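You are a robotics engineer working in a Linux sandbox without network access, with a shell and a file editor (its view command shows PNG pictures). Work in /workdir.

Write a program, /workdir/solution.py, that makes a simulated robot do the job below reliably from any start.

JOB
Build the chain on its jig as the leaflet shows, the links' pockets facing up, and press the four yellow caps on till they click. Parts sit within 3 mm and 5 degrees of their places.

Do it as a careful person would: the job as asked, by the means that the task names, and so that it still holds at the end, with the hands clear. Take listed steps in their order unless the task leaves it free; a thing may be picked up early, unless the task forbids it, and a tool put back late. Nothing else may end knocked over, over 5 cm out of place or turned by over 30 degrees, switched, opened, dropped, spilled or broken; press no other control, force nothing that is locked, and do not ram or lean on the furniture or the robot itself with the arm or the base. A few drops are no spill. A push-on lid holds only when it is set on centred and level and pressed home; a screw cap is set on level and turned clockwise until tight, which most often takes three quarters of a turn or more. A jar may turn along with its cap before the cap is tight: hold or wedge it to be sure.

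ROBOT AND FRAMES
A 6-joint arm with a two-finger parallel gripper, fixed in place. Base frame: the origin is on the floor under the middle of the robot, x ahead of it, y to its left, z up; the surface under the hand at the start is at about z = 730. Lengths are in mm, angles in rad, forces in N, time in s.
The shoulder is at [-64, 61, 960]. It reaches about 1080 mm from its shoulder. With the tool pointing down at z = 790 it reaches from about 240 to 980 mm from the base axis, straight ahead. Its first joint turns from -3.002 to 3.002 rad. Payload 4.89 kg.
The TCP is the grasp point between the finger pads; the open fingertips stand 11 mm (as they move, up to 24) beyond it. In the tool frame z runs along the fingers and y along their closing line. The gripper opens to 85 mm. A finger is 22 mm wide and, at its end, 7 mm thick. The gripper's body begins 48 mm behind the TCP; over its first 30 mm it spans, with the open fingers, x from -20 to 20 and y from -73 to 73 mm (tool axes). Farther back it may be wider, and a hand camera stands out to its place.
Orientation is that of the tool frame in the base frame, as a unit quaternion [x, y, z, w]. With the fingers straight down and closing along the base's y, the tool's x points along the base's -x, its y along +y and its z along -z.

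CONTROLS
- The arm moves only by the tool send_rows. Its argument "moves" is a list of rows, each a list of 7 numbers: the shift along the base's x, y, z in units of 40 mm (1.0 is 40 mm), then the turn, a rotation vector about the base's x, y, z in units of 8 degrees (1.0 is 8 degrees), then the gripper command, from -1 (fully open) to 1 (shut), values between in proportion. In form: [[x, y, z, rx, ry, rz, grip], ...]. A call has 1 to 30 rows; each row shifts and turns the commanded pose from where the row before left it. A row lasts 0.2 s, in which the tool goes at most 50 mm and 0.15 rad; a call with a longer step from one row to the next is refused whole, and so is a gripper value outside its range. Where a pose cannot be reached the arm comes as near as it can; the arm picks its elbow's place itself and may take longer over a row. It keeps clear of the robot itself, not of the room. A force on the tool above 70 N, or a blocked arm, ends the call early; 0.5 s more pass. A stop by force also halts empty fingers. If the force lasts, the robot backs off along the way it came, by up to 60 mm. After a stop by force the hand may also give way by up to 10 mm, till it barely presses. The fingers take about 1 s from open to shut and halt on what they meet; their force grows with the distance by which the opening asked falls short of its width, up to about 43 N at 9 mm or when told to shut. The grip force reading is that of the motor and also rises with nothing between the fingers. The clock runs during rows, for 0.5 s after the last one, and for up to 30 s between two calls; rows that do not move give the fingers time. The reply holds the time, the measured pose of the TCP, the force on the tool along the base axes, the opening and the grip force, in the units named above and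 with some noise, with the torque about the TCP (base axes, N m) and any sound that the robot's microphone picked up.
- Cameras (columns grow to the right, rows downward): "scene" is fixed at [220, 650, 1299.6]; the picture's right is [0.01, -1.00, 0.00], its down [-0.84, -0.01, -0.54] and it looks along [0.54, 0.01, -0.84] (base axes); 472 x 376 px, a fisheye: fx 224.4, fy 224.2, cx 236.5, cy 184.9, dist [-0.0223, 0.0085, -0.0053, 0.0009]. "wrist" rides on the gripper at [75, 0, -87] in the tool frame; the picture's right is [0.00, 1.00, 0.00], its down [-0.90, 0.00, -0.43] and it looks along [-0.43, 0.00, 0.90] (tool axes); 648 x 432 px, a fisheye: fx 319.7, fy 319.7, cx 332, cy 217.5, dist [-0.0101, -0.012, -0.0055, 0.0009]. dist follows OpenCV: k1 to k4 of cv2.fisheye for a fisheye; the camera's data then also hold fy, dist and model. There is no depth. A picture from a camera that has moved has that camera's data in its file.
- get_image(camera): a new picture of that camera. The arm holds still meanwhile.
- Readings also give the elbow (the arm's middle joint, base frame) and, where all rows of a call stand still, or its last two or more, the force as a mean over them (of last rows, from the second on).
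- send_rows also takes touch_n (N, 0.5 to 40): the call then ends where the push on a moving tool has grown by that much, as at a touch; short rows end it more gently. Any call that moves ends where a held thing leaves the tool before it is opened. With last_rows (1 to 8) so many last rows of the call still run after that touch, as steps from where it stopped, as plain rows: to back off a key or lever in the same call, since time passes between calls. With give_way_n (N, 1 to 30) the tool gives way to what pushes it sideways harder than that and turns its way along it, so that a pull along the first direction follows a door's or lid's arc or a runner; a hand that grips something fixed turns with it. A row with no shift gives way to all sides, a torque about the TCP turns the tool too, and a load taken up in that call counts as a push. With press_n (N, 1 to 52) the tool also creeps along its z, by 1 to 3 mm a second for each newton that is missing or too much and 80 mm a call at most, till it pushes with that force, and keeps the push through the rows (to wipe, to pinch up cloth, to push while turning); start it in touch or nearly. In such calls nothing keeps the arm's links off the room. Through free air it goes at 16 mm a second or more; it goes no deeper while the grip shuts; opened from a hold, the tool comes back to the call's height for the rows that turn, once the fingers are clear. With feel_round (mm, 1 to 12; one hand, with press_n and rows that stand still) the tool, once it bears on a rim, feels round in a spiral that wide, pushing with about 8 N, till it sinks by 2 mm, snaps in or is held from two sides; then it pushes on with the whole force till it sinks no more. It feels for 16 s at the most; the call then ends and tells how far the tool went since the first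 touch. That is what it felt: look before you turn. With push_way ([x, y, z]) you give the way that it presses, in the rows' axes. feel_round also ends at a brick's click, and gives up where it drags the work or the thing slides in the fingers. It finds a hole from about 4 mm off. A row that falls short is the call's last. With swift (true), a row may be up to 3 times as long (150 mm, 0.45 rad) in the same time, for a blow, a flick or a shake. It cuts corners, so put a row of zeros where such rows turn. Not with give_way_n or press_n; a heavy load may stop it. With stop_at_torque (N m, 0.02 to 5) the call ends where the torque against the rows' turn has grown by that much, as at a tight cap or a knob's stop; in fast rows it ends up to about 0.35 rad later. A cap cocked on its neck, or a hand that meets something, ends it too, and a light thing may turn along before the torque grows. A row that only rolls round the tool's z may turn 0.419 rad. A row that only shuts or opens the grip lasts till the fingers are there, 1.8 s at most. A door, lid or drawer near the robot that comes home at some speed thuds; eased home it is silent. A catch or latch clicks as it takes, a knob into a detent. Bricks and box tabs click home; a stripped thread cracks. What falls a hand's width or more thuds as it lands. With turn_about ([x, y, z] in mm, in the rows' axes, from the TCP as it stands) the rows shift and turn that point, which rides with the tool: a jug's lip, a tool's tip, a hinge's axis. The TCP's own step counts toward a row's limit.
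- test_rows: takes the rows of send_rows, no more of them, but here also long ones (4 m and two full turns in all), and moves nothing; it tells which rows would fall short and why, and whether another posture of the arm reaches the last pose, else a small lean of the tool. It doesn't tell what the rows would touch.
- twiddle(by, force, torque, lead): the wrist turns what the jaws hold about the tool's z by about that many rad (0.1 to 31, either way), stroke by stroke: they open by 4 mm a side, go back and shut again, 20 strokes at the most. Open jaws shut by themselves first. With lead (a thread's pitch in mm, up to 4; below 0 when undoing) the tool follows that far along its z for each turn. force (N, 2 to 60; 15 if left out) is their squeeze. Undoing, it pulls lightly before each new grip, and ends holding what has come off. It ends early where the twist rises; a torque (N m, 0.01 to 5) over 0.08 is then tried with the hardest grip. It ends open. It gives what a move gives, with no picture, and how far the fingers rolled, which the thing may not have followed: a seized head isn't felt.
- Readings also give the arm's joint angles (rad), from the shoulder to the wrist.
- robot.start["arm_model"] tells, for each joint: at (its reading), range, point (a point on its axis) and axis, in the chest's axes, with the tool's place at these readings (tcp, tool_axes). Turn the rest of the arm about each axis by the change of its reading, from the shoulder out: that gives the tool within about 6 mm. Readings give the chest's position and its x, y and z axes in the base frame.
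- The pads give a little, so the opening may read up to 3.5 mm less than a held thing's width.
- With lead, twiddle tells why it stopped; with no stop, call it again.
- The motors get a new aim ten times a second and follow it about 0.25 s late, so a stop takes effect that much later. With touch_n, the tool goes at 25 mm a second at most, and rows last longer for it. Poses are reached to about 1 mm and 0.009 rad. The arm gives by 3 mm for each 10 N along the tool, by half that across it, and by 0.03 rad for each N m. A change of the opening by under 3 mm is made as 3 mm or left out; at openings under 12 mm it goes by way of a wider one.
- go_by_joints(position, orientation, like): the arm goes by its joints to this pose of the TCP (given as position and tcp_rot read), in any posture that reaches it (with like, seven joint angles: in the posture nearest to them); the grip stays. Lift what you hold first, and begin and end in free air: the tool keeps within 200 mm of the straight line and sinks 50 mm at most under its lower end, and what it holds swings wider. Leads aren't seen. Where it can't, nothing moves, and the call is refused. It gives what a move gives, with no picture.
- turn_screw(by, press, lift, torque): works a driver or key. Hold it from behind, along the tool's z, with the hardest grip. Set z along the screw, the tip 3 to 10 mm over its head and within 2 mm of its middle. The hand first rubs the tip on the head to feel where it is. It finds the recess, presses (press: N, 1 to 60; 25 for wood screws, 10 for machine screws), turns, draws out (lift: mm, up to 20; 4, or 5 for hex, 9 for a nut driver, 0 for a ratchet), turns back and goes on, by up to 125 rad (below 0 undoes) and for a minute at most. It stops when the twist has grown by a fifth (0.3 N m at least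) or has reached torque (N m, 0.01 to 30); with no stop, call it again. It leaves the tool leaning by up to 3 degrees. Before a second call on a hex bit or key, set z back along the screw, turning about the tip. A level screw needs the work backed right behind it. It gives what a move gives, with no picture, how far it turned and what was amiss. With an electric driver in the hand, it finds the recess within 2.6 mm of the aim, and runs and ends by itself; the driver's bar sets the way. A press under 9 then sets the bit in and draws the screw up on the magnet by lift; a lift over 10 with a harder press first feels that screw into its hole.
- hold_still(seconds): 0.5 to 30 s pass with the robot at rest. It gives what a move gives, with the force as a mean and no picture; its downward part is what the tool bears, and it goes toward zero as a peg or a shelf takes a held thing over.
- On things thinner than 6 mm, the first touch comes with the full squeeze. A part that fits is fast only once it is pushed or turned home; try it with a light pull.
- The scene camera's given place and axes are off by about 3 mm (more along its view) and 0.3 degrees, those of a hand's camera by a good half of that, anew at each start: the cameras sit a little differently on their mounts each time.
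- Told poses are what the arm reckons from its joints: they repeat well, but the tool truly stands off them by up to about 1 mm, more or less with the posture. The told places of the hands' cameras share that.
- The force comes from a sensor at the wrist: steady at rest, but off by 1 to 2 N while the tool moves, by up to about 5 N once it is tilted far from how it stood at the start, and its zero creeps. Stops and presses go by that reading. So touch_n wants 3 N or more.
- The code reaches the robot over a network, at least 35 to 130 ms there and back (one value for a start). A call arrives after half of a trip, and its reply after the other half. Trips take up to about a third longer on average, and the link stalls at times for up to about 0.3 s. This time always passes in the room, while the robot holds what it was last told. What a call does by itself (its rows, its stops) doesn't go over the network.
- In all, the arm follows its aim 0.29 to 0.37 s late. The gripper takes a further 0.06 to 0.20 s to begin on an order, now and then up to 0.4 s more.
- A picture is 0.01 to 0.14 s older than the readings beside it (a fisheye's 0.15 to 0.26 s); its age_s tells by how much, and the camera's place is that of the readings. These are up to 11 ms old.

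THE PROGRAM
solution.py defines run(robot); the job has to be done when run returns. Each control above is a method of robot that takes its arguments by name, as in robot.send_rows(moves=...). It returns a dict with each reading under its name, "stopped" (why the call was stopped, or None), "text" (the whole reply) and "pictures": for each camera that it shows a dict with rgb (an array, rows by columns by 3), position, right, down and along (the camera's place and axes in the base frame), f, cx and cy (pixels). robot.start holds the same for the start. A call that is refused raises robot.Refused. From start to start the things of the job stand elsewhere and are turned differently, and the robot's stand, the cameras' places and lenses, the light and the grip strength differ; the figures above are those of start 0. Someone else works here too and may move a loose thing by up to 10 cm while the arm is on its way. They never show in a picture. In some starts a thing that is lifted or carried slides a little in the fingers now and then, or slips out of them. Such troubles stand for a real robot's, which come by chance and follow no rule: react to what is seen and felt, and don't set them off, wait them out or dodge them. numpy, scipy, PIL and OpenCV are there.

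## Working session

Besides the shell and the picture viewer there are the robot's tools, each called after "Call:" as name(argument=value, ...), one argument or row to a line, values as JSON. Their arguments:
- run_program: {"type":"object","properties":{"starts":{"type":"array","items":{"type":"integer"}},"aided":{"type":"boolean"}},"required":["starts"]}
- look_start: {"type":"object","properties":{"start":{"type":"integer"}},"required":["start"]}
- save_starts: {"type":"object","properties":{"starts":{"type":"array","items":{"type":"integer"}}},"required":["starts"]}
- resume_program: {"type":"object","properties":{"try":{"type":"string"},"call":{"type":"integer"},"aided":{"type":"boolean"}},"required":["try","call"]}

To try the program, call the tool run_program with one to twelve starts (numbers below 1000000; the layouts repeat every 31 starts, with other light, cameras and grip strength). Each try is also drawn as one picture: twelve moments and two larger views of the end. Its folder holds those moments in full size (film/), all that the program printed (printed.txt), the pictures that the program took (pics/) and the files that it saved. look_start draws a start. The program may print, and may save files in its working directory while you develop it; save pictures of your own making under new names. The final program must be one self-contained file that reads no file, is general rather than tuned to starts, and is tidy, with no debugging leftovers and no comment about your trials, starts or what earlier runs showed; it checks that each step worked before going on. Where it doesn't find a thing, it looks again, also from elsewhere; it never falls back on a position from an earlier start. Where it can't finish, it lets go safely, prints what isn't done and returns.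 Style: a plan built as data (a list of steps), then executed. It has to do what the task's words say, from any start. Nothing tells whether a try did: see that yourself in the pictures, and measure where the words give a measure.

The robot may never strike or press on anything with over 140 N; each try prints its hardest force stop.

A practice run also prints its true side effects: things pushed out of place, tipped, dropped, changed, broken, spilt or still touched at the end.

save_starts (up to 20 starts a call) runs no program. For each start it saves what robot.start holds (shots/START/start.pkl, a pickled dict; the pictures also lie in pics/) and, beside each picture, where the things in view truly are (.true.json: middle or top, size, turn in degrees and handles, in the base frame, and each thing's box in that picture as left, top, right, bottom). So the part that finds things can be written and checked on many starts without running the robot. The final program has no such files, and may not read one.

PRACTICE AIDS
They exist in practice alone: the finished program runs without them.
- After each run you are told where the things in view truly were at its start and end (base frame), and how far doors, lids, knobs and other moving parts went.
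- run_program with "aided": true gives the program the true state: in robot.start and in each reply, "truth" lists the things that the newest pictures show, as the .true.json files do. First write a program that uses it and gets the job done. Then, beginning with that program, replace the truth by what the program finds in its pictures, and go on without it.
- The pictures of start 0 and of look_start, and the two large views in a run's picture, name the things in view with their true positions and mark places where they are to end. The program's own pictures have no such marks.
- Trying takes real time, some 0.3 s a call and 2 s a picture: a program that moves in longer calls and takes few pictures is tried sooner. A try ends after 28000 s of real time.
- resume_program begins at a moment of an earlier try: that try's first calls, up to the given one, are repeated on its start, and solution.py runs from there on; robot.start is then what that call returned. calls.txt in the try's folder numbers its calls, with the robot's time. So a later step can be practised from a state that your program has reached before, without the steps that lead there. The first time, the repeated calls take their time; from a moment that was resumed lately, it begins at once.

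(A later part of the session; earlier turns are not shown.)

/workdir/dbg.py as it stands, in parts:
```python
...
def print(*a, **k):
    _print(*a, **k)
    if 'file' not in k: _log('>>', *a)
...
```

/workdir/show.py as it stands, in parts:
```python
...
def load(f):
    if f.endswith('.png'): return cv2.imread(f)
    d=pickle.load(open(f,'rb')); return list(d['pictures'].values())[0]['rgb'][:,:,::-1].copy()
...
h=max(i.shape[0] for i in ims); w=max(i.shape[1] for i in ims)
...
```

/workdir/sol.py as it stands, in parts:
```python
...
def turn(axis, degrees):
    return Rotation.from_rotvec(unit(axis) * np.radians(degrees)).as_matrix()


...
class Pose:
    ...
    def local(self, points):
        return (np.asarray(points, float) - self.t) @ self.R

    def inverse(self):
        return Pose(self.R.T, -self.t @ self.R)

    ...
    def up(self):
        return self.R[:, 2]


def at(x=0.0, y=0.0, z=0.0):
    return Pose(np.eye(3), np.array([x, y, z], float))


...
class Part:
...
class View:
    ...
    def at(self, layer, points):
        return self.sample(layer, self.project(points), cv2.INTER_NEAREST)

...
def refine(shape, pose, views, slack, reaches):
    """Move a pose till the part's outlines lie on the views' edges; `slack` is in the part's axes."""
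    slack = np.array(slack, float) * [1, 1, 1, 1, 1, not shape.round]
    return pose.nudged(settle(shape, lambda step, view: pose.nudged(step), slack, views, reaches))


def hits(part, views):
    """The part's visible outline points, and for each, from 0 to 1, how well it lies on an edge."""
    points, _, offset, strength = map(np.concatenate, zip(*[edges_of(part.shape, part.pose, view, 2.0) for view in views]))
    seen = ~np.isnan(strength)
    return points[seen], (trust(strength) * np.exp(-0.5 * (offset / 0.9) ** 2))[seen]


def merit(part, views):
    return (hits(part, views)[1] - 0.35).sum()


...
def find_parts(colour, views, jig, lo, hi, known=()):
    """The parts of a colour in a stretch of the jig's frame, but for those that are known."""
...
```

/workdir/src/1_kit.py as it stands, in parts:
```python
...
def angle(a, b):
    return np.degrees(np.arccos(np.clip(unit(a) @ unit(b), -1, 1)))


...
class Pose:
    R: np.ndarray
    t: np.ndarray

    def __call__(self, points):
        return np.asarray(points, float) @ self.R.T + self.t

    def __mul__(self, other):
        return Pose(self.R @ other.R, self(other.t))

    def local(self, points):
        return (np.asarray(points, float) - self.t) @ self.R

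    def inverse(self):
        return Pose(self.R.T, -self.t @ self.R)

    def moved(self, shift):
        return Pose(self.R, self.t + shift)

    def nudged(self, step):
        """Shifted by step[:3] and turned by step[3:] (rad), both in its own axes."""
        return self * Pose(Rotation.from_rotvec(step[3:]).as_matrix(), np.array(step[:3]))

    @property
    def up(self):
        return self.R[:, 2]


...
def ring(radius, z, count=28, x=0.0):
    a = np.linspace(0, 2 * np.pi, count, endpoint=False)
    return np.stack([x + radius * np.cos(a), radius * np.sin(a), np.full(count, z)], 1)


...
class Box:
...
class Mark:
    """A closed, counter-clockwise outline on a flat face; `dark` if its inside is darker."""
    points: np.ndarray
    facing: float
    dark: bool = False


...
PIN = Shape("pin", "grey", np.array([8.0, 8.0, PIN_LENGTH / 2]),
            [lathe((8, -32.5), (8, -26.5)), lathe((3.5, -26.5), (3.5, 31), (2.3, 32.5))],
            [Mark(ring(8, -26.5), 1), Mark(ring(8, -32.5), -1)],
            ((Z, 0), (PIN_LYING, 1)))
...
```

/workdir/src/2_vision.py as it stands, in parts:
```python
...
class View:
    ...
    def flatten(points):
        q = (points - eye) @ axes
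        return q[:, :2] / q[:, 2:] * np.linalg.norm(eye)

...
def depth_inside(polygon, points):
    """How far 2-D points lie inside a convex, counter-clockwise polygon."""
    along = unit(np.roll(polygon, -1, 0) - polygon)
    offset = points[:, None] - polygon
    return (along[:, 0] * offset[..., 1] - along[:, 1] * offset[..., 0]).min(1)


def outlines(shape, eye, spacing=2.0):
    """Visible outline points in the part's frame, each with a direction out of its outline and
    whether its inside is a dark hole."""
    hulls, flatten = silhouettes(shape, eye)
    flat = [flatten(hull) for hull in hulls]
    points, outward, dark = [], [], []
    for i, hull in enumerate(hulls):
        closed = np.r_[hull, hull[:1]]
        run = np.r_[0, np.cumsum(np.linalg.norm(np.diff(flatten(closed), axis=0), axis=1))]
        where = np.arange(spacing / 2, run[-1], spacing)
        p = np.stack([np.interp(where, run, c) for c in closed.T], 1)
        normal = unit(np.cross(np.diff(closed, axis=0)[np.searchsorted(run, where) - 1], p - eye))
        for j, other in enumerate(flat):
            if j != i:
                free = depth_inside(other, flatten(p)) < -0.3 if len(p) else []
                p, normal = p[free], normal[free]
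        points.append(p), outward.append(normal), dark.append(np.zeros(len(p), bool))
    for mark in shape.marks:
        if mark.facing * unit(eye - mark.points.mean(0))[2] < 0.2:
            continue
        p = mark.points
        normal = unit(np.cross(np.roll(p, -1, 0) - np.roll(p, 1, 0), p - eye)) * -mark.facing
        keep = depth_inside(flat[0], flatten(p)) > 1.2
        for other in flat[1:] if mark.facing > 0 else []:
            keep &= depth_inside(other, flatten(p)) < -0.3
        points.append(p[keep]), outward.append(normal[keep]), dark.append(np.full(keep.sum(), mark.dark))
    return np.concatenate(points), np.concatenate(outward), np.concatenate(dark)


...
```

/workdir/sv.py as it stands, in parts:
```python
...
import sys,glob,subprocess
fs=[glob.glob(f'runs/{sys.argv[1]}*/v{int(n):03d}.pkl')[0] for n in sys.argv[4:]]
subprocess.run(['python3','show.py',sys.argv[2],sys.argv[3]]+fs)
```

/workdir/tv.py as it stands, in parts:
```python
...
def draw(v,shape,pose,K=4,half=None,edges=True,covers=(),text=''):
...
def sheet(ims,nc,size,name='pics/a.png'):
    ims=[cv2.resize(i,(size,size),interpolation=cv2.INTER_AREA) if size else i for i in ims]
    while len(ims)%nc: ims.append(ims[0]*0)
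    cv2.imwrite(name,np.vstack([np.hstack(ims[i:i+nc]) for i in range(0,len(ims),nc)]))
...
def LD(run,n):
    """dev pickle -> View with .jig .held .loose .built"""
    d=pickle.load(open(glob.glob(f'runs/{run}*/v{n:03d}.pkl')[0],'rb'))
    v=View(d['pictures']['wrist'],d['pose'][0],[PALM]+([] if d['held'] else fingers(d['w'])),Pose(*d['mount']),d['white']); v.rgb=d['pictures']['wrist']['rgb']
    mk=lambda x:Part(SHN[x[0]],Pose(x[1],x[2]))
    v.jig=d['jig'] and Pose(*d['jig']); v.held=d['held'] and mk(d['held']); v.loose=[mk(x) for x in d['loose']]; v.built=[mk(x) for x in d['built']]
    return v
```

View /workdir/pics/show.png

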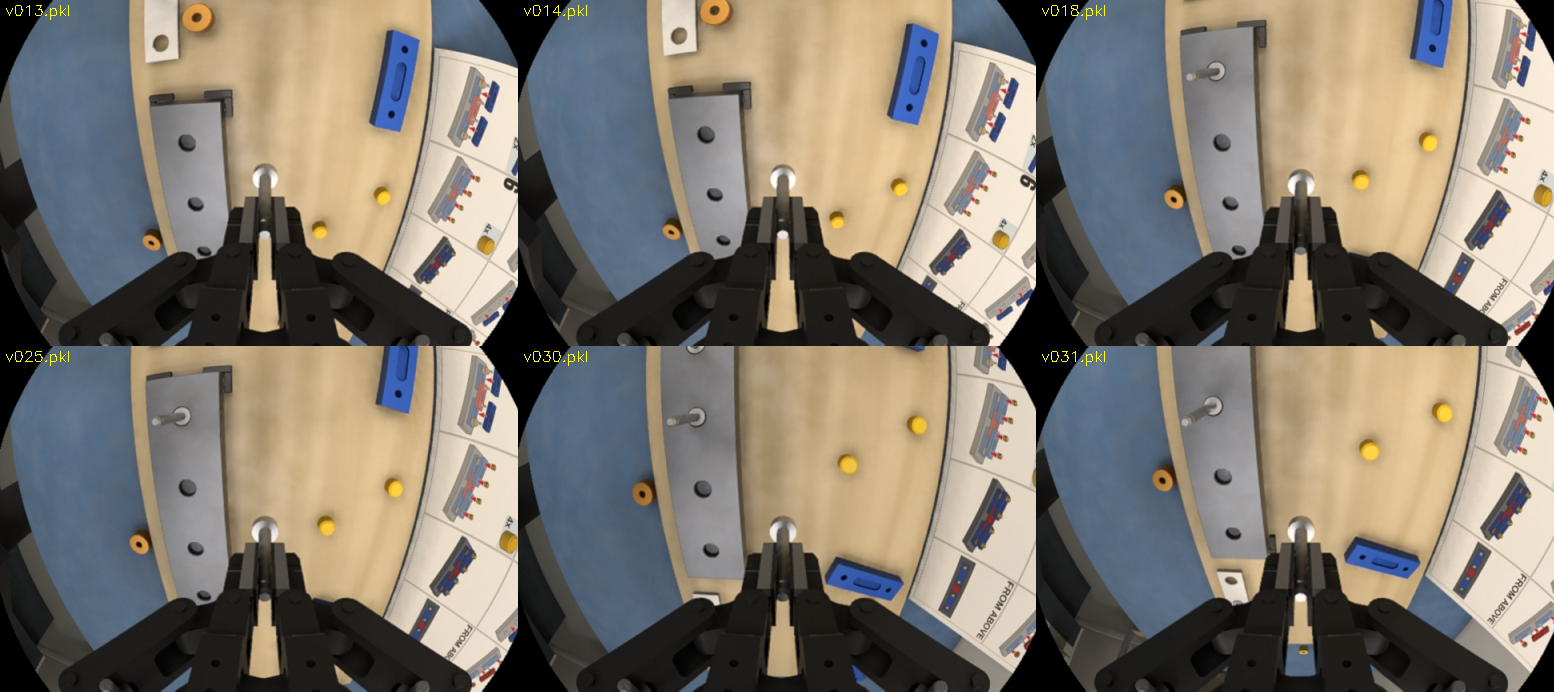

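```bash
cd /workdir && cat > tmp.py <<'EOF'
from tv import *
np.set_printoptions(precision=1,suppress=True,linewidth=200)
r='013_start24'
def H(v,p):
    q=v.tool.inverse()*p.pose
    return f"{q.t} pitch {np.degrees(np.arctan2(q.up[0], -q.up[2])):.1f}"
ims=[]
for n in (13,14,18,30):
    v=LD(r,n); h=v.held; shape=h.shape
    steady = Part(shape, refine(shape, v.tool * h.pose, [v], (1.2, 0.6, 0.6, 0.3, 0.5, 0.5), (4, 2, 2)))
    starts = [v.tool * at(x, 0, z) * h.pose * Pose(turn(Y, pitch), np.zeros(3)) for x, z, pitch in product((0, -7, 7), (0, 5), (0, -12, 12))]
    slid = [Part(shape, refine(shape, start, [v], (3, 0.6, 3, 0.3, 8, 0.5), (6, 4, 2, 2))) for start in starts]
    slid.sort(key=lambda p:-merit(p,[v]))
    print(n,h.pose.t,h.pose.R[:,1])
    for p in [steady]+slid[:4]:
        P,f=hits(p,[v]); head=np.hypot(P[:,0],P[:,1])>5; top=P[:,2]>30.5
        print('  ',H(v,p),f'merit {merit(p,[v]):.1f} n {len(f)} head {f[head].mean():.2f}/{head.sum()} top {f[top].mean():.2f}/{top.sum()} shaft {f[~head&~top].mean():.2f}')
    ims+=[draw(v,shape,p.pose,5,65) for p in (steady,slid[0])]
sheet(ims,4,400)
EOF
python3 tmp.py
```

```text
13 [ 0.3 -0.  27.8] [0. 1. 0.]
   [ 0.4  0.2 27.7] pitch -0.2 merit 4.4 n 58 head 0.26/26 top 0.45/6 shaft 0.58
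   [ 0.5  0.1 32.7] pitch -3.1 merit 22.2 n 60 head 0.94/26 top 0.19/6 shaft 0.63
   [ 5.2  0.1 29.9] pitch 4.0 merit 21.3 n 50 head 0.81/24 top 0.65/6 shaft 0.78
   [ 0.5  0.2 29.7] pitch -6.3 merit 20.5 n 64 head 0.84/26 top 0.17/6 shaft 0.63
   [-8.5  0.2 32.9] pitch -16.9 merit 20.5 n 75 head 0.57/28 top 0.29/6 shaft 0.71
14 [ 0.5  0.1 32.7] [-0.  1. -0.]
   [-0.   0.1 32.6] pitch -3.1 merit 22.1 n 60 head 0.90/26 top 0.19/6 shaft 0.66
   [ 0.6  0.2 36.5] pitch 2.2 merit 25.6 n 55 head 0.90/26 top 0.60/7 shaft 0.78
   [ 0.2  0.1 32.2] pitch -3.0 merit 23.4 n 60 head 0.91/26 top 0.38/6 shaft 0.66
   [-6.9  0.2 32.9] pitch -18.1 merit 18.4 n 74 head 0.55/28 top 0.32/6 shaft 0.67
   [-4.9  0.2 37.5] pitch -8.9 merit 16.6 n 66 head 0.69/27 top 0.23/6 shaft 0.59
18 [-0.5 -0.  28. ] [0. 1. 0.]
   [-0.3  0.2 28. ] pitch -0.0 merit 22.1 n 58 head 0.85/26 top 0.60/6 shaft 0.65
   [-10.    0.2  26.5] pitch -16.9 merit 26.1 n 76 head 0.65/28 top 0.28/6 shaft 0.78
   [-7.2  0.2 32.4] pitch -11.9 merit 22.9 n 70 head 0.70/27 top 0.33/6 shaft 0.72
   [-0.3  0.2 28.1] pitch -0.2 merit 21.9 n 58 head 0.84/26 top 0.62/6 shaft 0.64
   [-1.6  0.2 32.2] pitch 1.1 merit 18.5 n 58 head 0.70/26 top 0.55/6 shaft 0.67
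30 [ 0.  -0.  27.6] [ 0.  1. -0.]
   [-0.4  0.2 27.5] pitch 0.0 merit 19.2 n 58 head 0.74/26 top 0.59/6 shaft 0.64
   [-6.6  0.2 32.2] pitch -9.4 merit 22.2 n 68 head 0.68/27 top 0.26/6 shaft 0.74
   [-5.6  0.3 28.1] pitch -11.3 merit 22.0 n 70 head 0.63/27 top 0.31/6 shaft 0.75
   [-0.3  0.2 27.3] pitch 0.1 merit 19.4 n 58 head 0.74/26 top 0.56/6 shaft 0.66
   [-6.3  0.2 33.9] pitch -0.2 merit 19.0 n 60 head 0.52/26 top 0.69/6 shaft 0.80
```

View /workdir/pics/a.png

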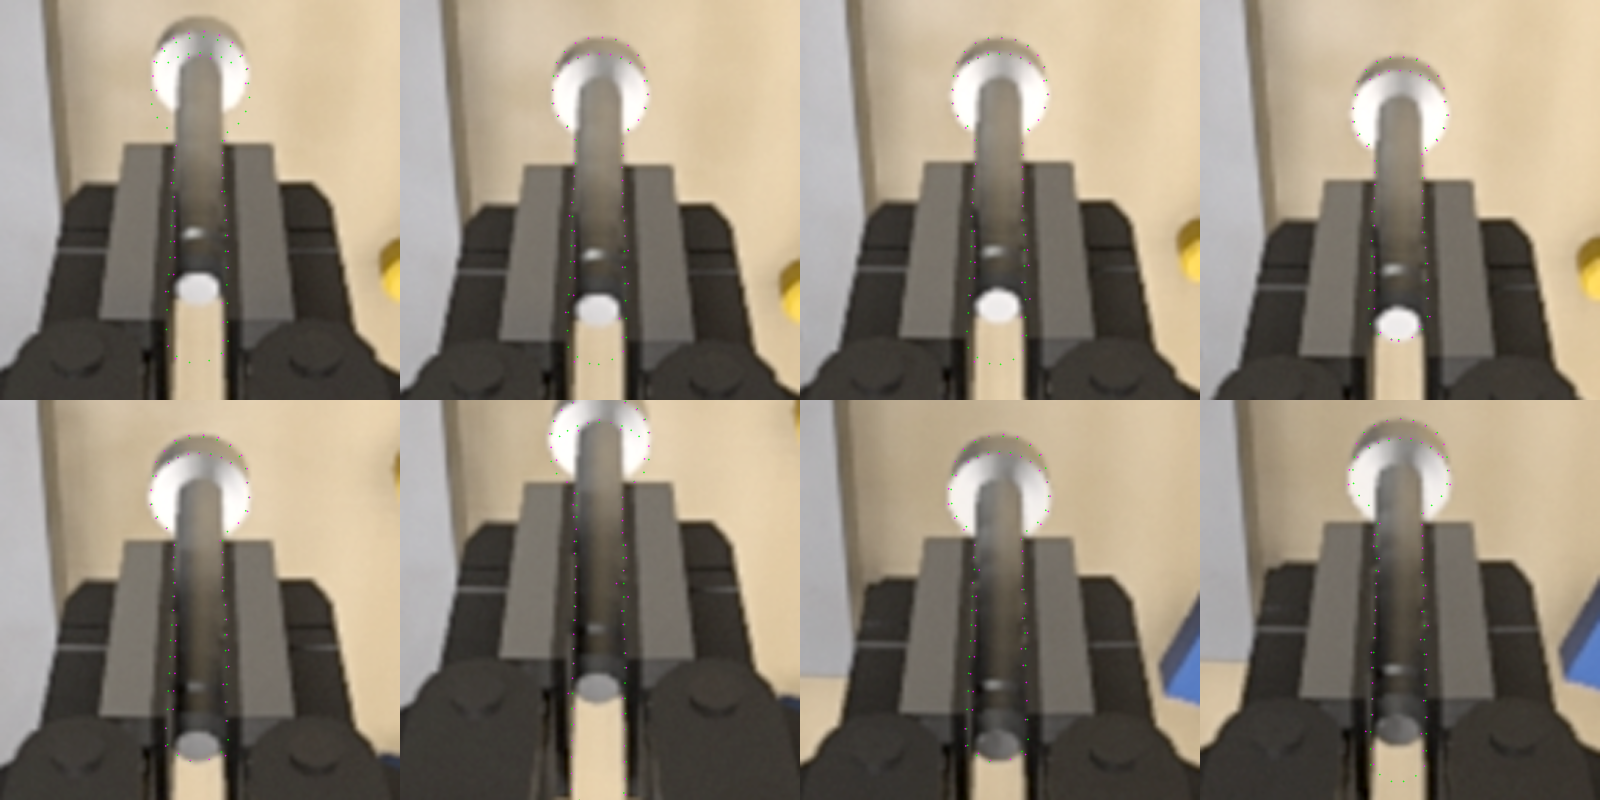

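```bash
cd /workdir && python3 -c "
import pickle
for t in pickle.load(open('runs/011_start3/truth.pk','rb'))[:3]: print(t)
"; ls runs; du -sh runs; df -h /workdir | tail -1
```

```text
{'name': 'chain pin', 'centre': [583.0, 490.0, 775.0], 'size': [16.0, 16.0, 65.0], 'yaw': -45.0, 'tilt': 0, 'foot_top_z': [742.0, 807.0]}
{'name': 'chain pin', 'centre': [319.0, 613.0, 752.0], 'size': [16.0, 16.0, 65.0], 'yaw': -135.0, 'tilt': 90, 'foot_top_z': [743.0, 762.0]}
{'name': 'chain pin', 'centre': [621.0, 311.0, 775.0], 'size': [16.0, 16.0, 65.0], 'yaw': -46.0, 'tilt': 0, 'foot_top_z': [742.0, 807.0]}
002_start1
004_start0
005_start0
006_start0
007_start0
008_start32
008_start42
008_start44
008_start48
008_start49
008_start61
009_start2
010_start9
011_start12
011_start19
011_start3
012_start1
012_start11
013_start0
013_start13
013_start17
013_start24
013_start29
013_start30
1.6G	runs
/dev/vda        252G  3.0G   79G   4% /
```

```bash
cd /workdir && cat > t_pocket.py <<'EOF'
from tv import *
import re,sys
np.set_printoptions(precision=2,suppress=True,linewidth=200)
def events(run):
    """(kind, name, [pic numbers]) from a log"""
    pics=[]
    for l in open(f'runs/{run}/log.txt'):
        m=re.search(r'pic v(\d+)',l)
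        if m: pics.append(int(m[1]))
        m=re.match(r'  = measure (\w+) ([a-z ]+)\[(.*?)\]T(\d+)',l)
        if m: yield 'measure',m[2],pics[-2:],np.array(m[3].split(),float),int(m[4])
        if l.startswith('  = inspect') or 'in the fingers' in l: yield 'inspect',None,pics[-1:],None,None
def pocket(p,vs):
    P,f=hits(p,vs); k=(abs(P[:,0])<21)&(abs(P[:,1])<7); return f[k].mean() if k.any() else -1,k.sum()
if __name__=='__main__':
  for d in sys.argv[1:]:
    run=d.split('/')[-1]; A=[];B=[]
    for kind,name,ns,c,T in events(run):
        if kind=='measure' and 'link' in name:
            vs=[LD(run,n) for n in ns]; J=vs[0].jig
            P=find_parts(name.split()[0],vs,J,c-75,c+75,vs[0].built)
            p=min(P,key=lambda p:np.linalg.norm(J.local(p.pose.t)-c))
            if p.pose.up[2]<-0.9: A.append('D%.2f'%pocket(Part(p.shape,p.pose*Pose(turn(X,180),np.zeros(3))),vs)[0])
            elif p.pose.up[2]>0.9: A.append('%s%.2f'%(name[0],pocket(p,vs)[0]))
        if kind=='inspect':
            v=LD(run,ns[0])
            if not v.held.shape.round:
                p=Part(v.held.shape,refine(v.held.shape,v.tool*v.held.pose,[v],(2,.6,2,.3,2,.5),(4,2,2))); B.append('%.2f/%d'%pocket(p,[v]))
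        if len(A)>16: break
    print(run,*A,'|',*B)
EOF
python3 t_pocket.py runs/012* runs/013_start{0,13} > o1.txt 2>&1 & python3 t_pocket.py runs/013_start{17,24,29,30} > o2.txt 2>&1; wait; cat o1.txt o2.txt
```

```text
Traceback (most recent call last):
  File "/workdir/t_pocket.py", line 27, in <module>
    if not v.held.shape.round:
           ^^^^^^^^^^^^
AttributeError: 'NoneType' object has no attribute 'shape'
013_start17 b0.78 b0.72 r0.88 b0.81 b0.80 | 0.60/30 0.57/30 0.63/30 0.64/30 0.58/30
Traceback (most recent call last):
  File "/workdir/t_pocket.py", line 22, in <module>
    p=min(P,key=lambda p:np.linalg.norm(J.local(p.pose.t)-c))
ValueError: min() iterable argument is empty
```

```bash
cd /workdir && sed -i "s/if l.startswith('  = inspect') or 'in the fingers' in l:/if l.startswith('  = inspect') or ' in the fingers' in l:/; s/if not v.held.shape.round:/if v.held and not v.held.shape.round:/" t_pocket.py && sed -i "s/            p=min(P,key/            if not P: A.append(f'NONE{ns}'); continue\n            p=min(P,key/" t_pocket.py && (python3 t_pocket.py runs/012* runs/013_start{0,13} > o1.txt 2>&1 & python3 t_pocket.py runs/013_start{24,29,30} > o2.txt 2>&1; wait; cat o1.txt o2.txt)
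```

```text
012_start1 b0.40 NONE[32, 33] r0.57 NONE[48, 49] NONE[52, 53] |
012_start11 b0.82 b0.89 r0.78 r0.79 b0.83 b0.86 | 0.66/30 0.68/30 0.64/30 0.64/30 0.62/30
013_start0 b0.82 b0.84 r0.84 b0.71 b0.73 b0.81 | 0.63/30 0.61/30 0.63/30 0.66/30 0.61/30 0.60/30
013_start13 b0.79 b0.72 r0.86 r0.79 b0.75 b0.91 b0.71 | 0.59/30 0.60/30 0.63/30 0.60/30 0.60/30
013_start24 b0.82 b0.74 b0.67 b0.73 b0.72 b0.77 r0.91 b0.64 b0.65 b0.76 NONE[97, 98] b0.71 D0.00 b0.71 NONE[105, 106] b0.74 b0.80 | 0.64/30 0.64/30 0.64/30 0.60/30
013_start29 b0.81 b0.76 b0.79 r0.87 b0.76 b0.76 | 0.58/30 0.58/30 0.56/30 0.57/30 0.51/30
013_start30 b0.81 b0.86 r0.79 b0.79 b0.78 | 0.64/30 0.62/30 0.65/30 0.65/30 0.63/30
```

```bash
cd /workdir && cp -r src src_v2 && python3 - <<'EOF'
import re
def sub(f,a,b,n=1):
    s=open(f).read(); assert s.count(a)>=1,(f,a); open(f,'w').write(s.replace(a,b) if n==0 else s.replace(a,b,n))
sub('tv.py',"glob.glob(f'runs/{run}*/v{n:03d}.pkl')[0]","sorted(glob.glob(f'runs/{run}/v{n:03d}.pkl') or glob.glob(f'runs/{run}*/v{n:03d}.pkl'))[0]")
sub('sv.py',"glob.glob(f'runs/{sys.argv[1]}*/v{int(n):03d}.pkl')[0]","f'runs/{sys.argv[1]}/v{int(n):03d}.pkl'")
f='src/1_kit.py'
sub(f,'''    """A closed, counter-clockwise outline on a flat face; `dark` if its inside is darker."""
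    points: np.ndarray
    facing: float
    dark: bool = False
''','''    """A closed, counter-clockwise outline on a flat face of a solid; `dark` if its inside is darker."""
    points: np.ndarray
    facing: float
    dark: bool = False
    solid: int = 0
''')
sub(f,"(3.5, 31), (2.3, 32.5))],","(3.5, 31), (2.6, 32.5))],")
sub(f,"[Mark(ring(8, -26.5), 1), Mark(ring(8, -32.5), -1)],","[Mark(ring(8, -26.5), 1), Mark(ring(8, -32.5), -1), Mark(ring(2.6, 32.5, 14), 1, solid=1)],")
sub(f,'''    @property
    def box(self):
        return Box(self.pose, self.shape.half)
''','''    @property
    def boxes(self):
        return [box(solid.min(0), solid.max(0), self.pose) for solid in self.shape.solids]
''')
f='src/2_vision.py'
sub(f,'''        keep = depth_inside(flat[0], flatten(p)) > 1.2
        for other in flat[1:] if mark.facing > 0 else []:''','''        keep = depth_inside(flat[mark.solid], flatten(p)) > 1.2
        for other in flat[mark.solid + 1:] if mark.facing > 0 else []:''')
EOF
grep -n "\.box\b" src/*.py
cat > t_hand.py <<'EOF'
from tv import *
from t_pocket import events
import sys
np.set_printoptions(precision=1,suppress=True,linewidth=200)
def H(q): return f"{q.t} p{np.degrees(np.arctan2(q.up[0], -q.up[2])):.1f}"
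def telling(part,view):
    points, found = hits(part, [view])
    along_shaft = (part.shape is PIN) & (np.hypot(*points[:, :2].T) < 5) & (points[:, 2] < 31)
    return found[~along_shaft].mean()
for d in sys.argv[1:]:
    run=d.split('/')[-1]; print(run)
    for kind,name,ns,c,T in events(run):
        if kind!='inspect': continue
        v=LD(run,ns[0]); h=v.held
        if not h: continue
        shape=h.shape; out=[]
        steady = Part(shape, refine(shape, v.tool * h.pose, [v], (1.2, 0.6, 0.6, 0.3, 0.5, 0.5), (4, 2, 2)))
        starts = [v.tool * at(x, 0, z) * h.pose * Pose(turn(Y, pitch), np.zeros(3)) for x, z, pitch in product((0, -6, 6), (0, 5, 10), (0, -10, 10))]
        slid = [Part(shape, refine(shape, start, [v], (2, 0.6, 3, 0.3, 4, 0.5), (6, 4, 2, 2))) for start in starts]
        def sc(p):
            q=v.tool.inverse()*p.pose; d=q.t-h.pose.t
            return telling(p,v)-0.02*abs(d[0])-0.008*abs(d[2])-0.008*angle(q.up,h.pose.up)
        slid.sort(key=lambda p:-sc(p))
        b=slid[0]
        if sc(b)>sc(steady)+0.02 or telling(steady,v)<0.6: print('  ',ns[0],shape.name,H(h.pose),'| steady',H(v.tool.inverse()*steady.pose),'%.2f %.2f'%(telling(steady,v),sc(steady)),'| slid',H(v.tool.inverse()*b.pose),'%.2f %.2f'%(telling(b,v),sc(b)))
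EOF
./build.sh dbg.py; (python3 t_hand.py runs/012* runs/013_start{0,13} runs/009* > o1.txt 2>&1 & python3 t_hand.py runs/013_start{17,24,29,30} > o2.txt 2>&1; wait; cat o1.txt o2.txt)
```

```text
src/4_arm.py:143:        points = box_corners(fingers(self.opening) + BODY + ([self.held.box] if self.held else []))
src/5_plan.py:108:                fine = (headroom > LEAST_GAP) & (gaps(R, places, BODY, [part.box]) > 3)
src/6_job.py:62:        return self.on_board(FLOORS + TRAYS), self.on_board(FIXTURES) + [part.box for part in self.parts(but)]
src/6_job.py:161:        hemmed = [part.box for part in self.loose if part.shape is shape]
012_start1
   42 roller [ 0.5  0.  17.9] p-0.0 | steady [ 0.2  0.1 18.2] p0.2 0.65 0.64 | slid [-0.2  0.1 18.7] p2.3 0.73 0.69
   62 cap [-0.1 -0.  19.2] p-0.0 | steady [-0.6  0.  19.4] p0.1 0.73 0.72 | slid [-1.5  0.1 20.7] p1.3 0.80 0.75
   66 cap [-0.  -0.  18.5] p0.0 | steady [-0.5  0.1 18.7] p0.1 0.75 0.74 | slid [-1.2  0.2 19.7] p1.4 0.82 0.77
   74 cap [ 0.2  0.  19.1] p0.0 | steady [-0.4 -0.1 19.2] p0.1 0.66 0.65 | slid [-1.5  0.1 20.6] p1.8 0.76 0.70
012_start11
   13 pin [-0.2  0.  28. ] p0.0 | steady [ 0.1  0.1 27.9] p-0.2 0.76 0.76 | slid [-0.2  0.  28.2] p-0.8 0.81 0.80
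   17 pin [-0.6  0.  28.1] p-0.0 | steady [-0.1  0.1 28.2] p0.1 0.74 0.73 | slid [-0.2  0.1 28.5] p0.2 0.76 0.75
   35 pin [-0.6  0.  27.9] p0.0 | steady [-1.3 -0.  27.9] p0.2 0.78 0.77 | slid [-1.  -0.1 27.5] p0.5 0.80 0.79
   53 roller [-0.4  0.  17.6] p-0.0 | steady [-0.7 -0.1 17.7] p0.2 0.61 0.60 | slid [-1.1 -0.  18.4] p2.5 0.70 0.66
   57 roller [ 0.  -0.  17.4] p-0.0 | steady [ 0.5 -0.2 17.7] p0.3 0.63 0.61 | slid [ 0.1 -0.2 18.2] p2.2 0.70 0.67
   75 cap [ 0.  -0.  19.6] p-0.0 | steady [-0.  -0.  19.8] p0.1 0.80 0.79 | slid [-0.6 -0.  20.5] p1.3 0.85 0.82
   79 cap [-0.3 -0.  18.9] p0.0 | steady [-0.3 -0.1 19.2] p0.1 0.84 0.84 | slid [-1.1 -0.1 20.1] p1.2 0.90 0.87
   93 cap [ 0.1 -0.  19.1] p-0.0 | steady [ 0.3  0.  19.4] p0.1 0.84 0.83 | slid [-0.5 -0.  20.6] p0.9 0.91 0.88
013_start0
   16 pin [ 0.5  0.  28.2] p0.0 | steady [ 0.3 -0.  28. ] p-0.2 0.78 0.77 | slid [ 0.6 -0.  27.4] p-0.5 0.85 0.83
   40 roller [-0.2  0.  17.4] p0.0 | steady [ 0.3 -0.1 17.6] p0.3 0.61 0.60 | slid [-0.  -0.1 18. ] p2.3 0.69 0.67
   63 cap [ 0.1  0.  18.5] p0.0 | steady [ 0.2 -0.1 18.8] p0.1 0.83 0.82 | slid [-0.5 -0.  19.8] p1.1 0.88 0.85
   67 cap [-0.7 -0.  18.8] p0.0 | steady [-0.7  0.1 19.1] p0.1 0.82 0.82 | slid [-1.5  0.  20.2] p1.0 0.89 0.85
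013_start13
   24 pin [ 0.4 -0.  28.1] p-0.0 | steady [-0.2  0.3 28.2] p0.3 0.71 0.70 | slid [ 0.2  0.1 27.6] p1.0 0.76 0.75
   36 roller [ 0.4  0.  17.7] p0.0 | steady [ 0.5  0.1 18. ] p0.2 0.64 0.64 | slid [-0.   0.1 18.8] p1.7 0.70 0.66
   40 roller [-0.5  0.  17.6] p-0.0 | steady [-0.5  0.1 17.6] p0.3 0.64 0.63 | slid [-0.8  0.1 18.1] p2.5 0.74 0.71
   64 cap [-3.6  0.  18.7] p-0.0 | steady [-3.4  0.1 19. ] p0.1 0.80 0.79 | slid [-4.2  0.1 20. ] p0.8 0.84 0.81
   74 cap [-0.1  0.  19.1] p-0.0 | steady [ 0.4  0.1 19.4] p0.1 0.84 0.83 | slid [-0.3  0.2 20.5] p0.9 0.89 0.87
009_start2
   86 cap [ 0.2 -0.  19.3] p-0.0 | steady [-1.   0.  19.3] p-0.1 0.86 0.83 | slid [-1.3  0.  19.7] p-1.5 0.90 0.86
   91 cap [ 0.1  0.  18.7] p0.0 | steady [ 0.9 -0.1 19.2] p0.1 0.74 0.72 | slid [ 0.  -0.  20.4] p3.2 0.84 0.80
   99 cap [ 0.2 -0.  18.9] p0.0 | steady [-1.5 -0.  18.4] p0.1 0.79 0.75 | slid [-0.9  0.  17.5] p1.9 0.83 0.78
   104 cap [-0.1 -0.  19. ] p0.0 | steady [ 0.2 -0.1 19.3] p0.1 0.80 0.79 | slid [-0.5 -0.  20.3] p1.1 0.87 0.84
013_start17
   20 pin [-0.2 -0.  27.9] p-0.0 | steady [-0.8  0.3 27.9] p0.2 0.79 0.78 | slid [-0.5  0.3 27.4] p0.7 0.82 0.81
   56 cap [ 0.3 -0.  18.8] p0.0 | steady [ 0.6  0.1 19.1] p0.1 0.75 0.74 | slid [-0.4  0.2 20.6] p1.1 0.84 0.81
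   64 cap [-0.3  0.  18.6] p-0.0 | steady [ 0.   0.2 18.9] p0.1 0.75 0.74 | slid [-0.7  0.3 20. ] p1.5 0.81 0.78
   68 cap [ 4.  -0.  18.9] p-0.0 | steady [ 4.2  0.2 19.2] p0.1 0.76 0.75 | slid [ 3.7  0.2 20. ] p1.3 0.79 0.77
013_start24
   13 pin [ 0.3 -0.  27.8] p0.0 | steady [ 1.1  0.1 27.8] p-0.1 0.36 0.35 | slid [ 0.3  0.2 37.4] p1.0 0.82 0.73
   14 pin [ 0.5  0.1 32.7] p-3.1 | steady [ 0.   0.1 32.6] p-3.0 0.70 0.69 | slid [ 0.7  0.1 33.1] p-0.9 0.79 0.76
   31 pin [-6.6  0.2 32.2] p-9.4 | steady [-6.5  0.2 32.3] p-9.3 0.54 0.53 | slid [-5.9  0.2 32.8] p-7.2 0.62 0.58
   52 pin [-0.2  0.  28.4] p-0.0 | steady [-0.9  0.2 28.4] p0.2 0.70 0.69 | slid [-0.7  0.1 28.1] p0.5 0.73 0.72
   81 roller [ 0.3 -0.  16.9] p0.0 | steady [ 0.1  0.1 17.1] p0.1 0.60 0.60 | slid [-0.3  0.2 17.6] p2.1 0.67 0.63
   85 roller [ 0.   0.  18.1] p-0.0 | steady [-0.2  0.1 18. ] p0.2 0.62 0.62 | slid [-0.5  0.2 18.4] p2.2 0.67 0.64
013_start29
   20 pin [-0.5  0.  27.8] p0.0 | steady [-1.4  0.1 27.8] p0.3 0.80 0.78 | slid [-0.9  0.1 26.9] p0.8 0.83 0.81
   26 pin [-0.4  0.  27.3] p-0.0 | steady [-1.   0.1 27.2] p0.2 0.76 0.75 | slid [-0.5  0.1 26.4] p0.7 0.80 0.79
013_start30
   24 pin [-0.1 -0.  27.6] p0.0 | steady [ 0.2  0.  27.4] p-0.3 0.75 0.74 | slid [ 0.   0.1 27.6] p-1.0 0.78 0.77
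   36 roller [-0.1  0.  17.1] p-0.0 | steady [-0.2  0.1 17.4] p0.2 0.63 0.62 | slid [-0.8  0.1 18.2] p2.1 0.73 0.69
   40 roller [ 0.1 -0.  17.5] p0.0 | steady [ 0.2  0.1 17.7] p0.3 0.65 0.65 | slid [ 0.1  0.1 17.7] p2.1 0.70 0.68
   56 cap [ 0.2  0.  18.1] p0.0 | steady [ 0.5  0.  18.4] p0.1 0.80 0.79 | slid [-0.4  0.1 19.7] p1.4 0.88 0.84
   64 cap [-0.1 -0.  19. ] p-0.0 | steady [ 0.2 -0.1 19.3] p-0.0 0.69 0.68 | slid [-1.7  0.1 22.3] p0.3 0.85 0.79
   70 cap [-0.4 -0.  19.2] p-0.0 | steady [-0.2  0.2 19.6] p0.1 0.80 0.79 | slid [-1.6  0.2 21.7] p1.5 0.90 0.84
```

```bash
cd /workdir && for r in 013_start30 012_start1 013_start17; do awk '/cap onto pin 1/{f=1} f' runs/$r/log.txt | grep -A8 '= inspect' | grep 'inspect\|TOUCH\|press_n' | sed 's/stopped.*//; s/mean force.*heard/heard/' | cut -c1-150; done
```

```text
  = inspect sup 0.89 [-1.   0.1 20.6] pitch 1.0 roll -0.0
      c287 t490 n1 d[  0.    0.  -16.6] {'touch_n': 6} -> [-102.3   -0.2   75. ] w17.7 F[-0.1, 0.0, 0.4] 
      c288 t495 n20 d[0. 0. 0.] {'press_n': 35} -> [-102.7    1.4   71.9] w17.7 F[-2.8, -4.2, 34.6] heard: snap
  = inspect sup 0.82 [ 0.3  0.1 19.6] pitch 0.1 roll 0.0
      c310 t537 n1 d[  0.    0.  -16.9] {'touch_n': 6} -> [-33.8   0.4  75.7] w18.0 F[-0.3, 0.3, 0.9] 
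      c311 t542 n20 d[0. 0. 0.] {'press_n': 35} -> [-34.    1.4  71.7] w18.0 F[-3.3, -2.9, 34.7] heard: snap
  = inspect sup 0.85 [-1.9  0.1 22.6] pitch 0.5 roll -0.0
      c335 t579 n1 d[  0.    0.  -16.9] {'touch_n': 6} -> [32.6  0.1 77.2] w17.7 F[0.0, -0.2, 0.9] 
      c336 t584 n20 d[0. 0. 0.] {'press_n': 35} -> [32.6  1.5 71.5] w17.7 F[-3.9, -3.2, 33.9] heard: snap
  = inspect sup 0.89 [-1.7  0.2 21.8] pitch 1.2 roll -0.0
      c376 t669 n20 d[0. 0. 0.] {'press_n': 35} -> [100.5   1.3  71.7] w17.7 F[-2.3, -5.0, 36.8] heard: snap
  = inspect sup 0.78 [-0.7  0.  18.5] pitch 0.1 roll 0.0
      c297 t509 n1 d[  0.    0.  -16.8] {'touch_n': 6} -> [-102.8    0.    74.6] w17.5 F[1.2, -0.1, 1.4] 
      c298 t513 n20 d[0. 0. 0.] {'press_n': 35} -> [-102.9    1.5   72.2] w17.5 F[-1.4, -3.8, 34.4] heard: snap
  = inspect sup 0.83 [-2.7  0.2 22.6] pitch 1.4 roll -0.0
      c322 t555 n20 d[0. 0. 0.] {'press_n': 35} -> [-35.8   1.   72.3] w17.5 F[1.1, -3.9, 34.3] heard: snap
  = inspect sup 0.82 [-1.4  0.1 19.8] pitch 1.6 roll -0.0
      c344 t598 n1 d[  0.   0. -17.] {'touch_n': 6} -> [33.7  0.3 74.8] w17.1 F[0.2, -0.1, 1.2] 
      c345 t603 n20 d[0. 0. 0.] {'press_n': 35} -> [34.   1.3 72.3] w17.5 F[-3.1, -3.0, 34.8] heard: snap
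  = inspect sup 0.77 [-3.2  0.1 22.9] pitch 3.3 roll -0.0
      c401 t727 n20 d[0. 0. 0.] {'press_n': 35} -> [101.2   1.2  72.7] w17.5 F[0.0, -5.4, 35.8] heard: snap
  = inspect sup 0.85 [-1.2  0.2 21.6] pitch 1.4 roll -0.0
      c288 t500 n20 d[0. 0. 0.] {'press_n': 35} -> [-101.3    1.    71.6] w17.6 F[-2.6, -4.3, 36.3] heard: snap
  = inspect sup 0.80 [ 0.1  0.2 18.8] pitch 0.1 roll -0.0
      c309 t533 n1 d[  0.   0. -17.] {'touch_n': 6} -> [-33.7   0.7  74.9] w17.6 F[-0.1, -0.3, 1.7] 
      c310 t538 n20 d[0. 0. 0.] {'press_n': 35} -> [-34.3   1.1  71.7] w17.6 F[-2.9, -3.1, 36.0] heard: snap
  = inspect sup 0.82 [-0.8  0.3 20.1] pitch 1.9 roll 0.0
      c333 t578 n1 d[  0.    0.  -17.2] {'touch_n': 6} -> [34.3  0.8 75.3] w17.6 F[-0.1, -0.7, 1.8] 
      c334 t583 n20 d[0. 0. 0.] {'press_n': 35} -> [34.6  1.2 71.9] w17.6 F[-5.8, -5.1, 35.2] heard: snap
  = inspect sup 0.76 [ 4.2  0.2 19.2] pitch 0.1 roll -0.0
      c355 t623 n1 d[  0.    0.  -16.7] {'touch_n': 6} -> [97.7  0.3 75.2] w17.9 F[0.1, -0.7, 0.7] 
      c356 t628 n20 d[0. 0. 0.] {'press_n': 35} -> [98.1  1.3 71.6] w17.9 F[-4.2, -4.3, 35.0] heard: snap
```

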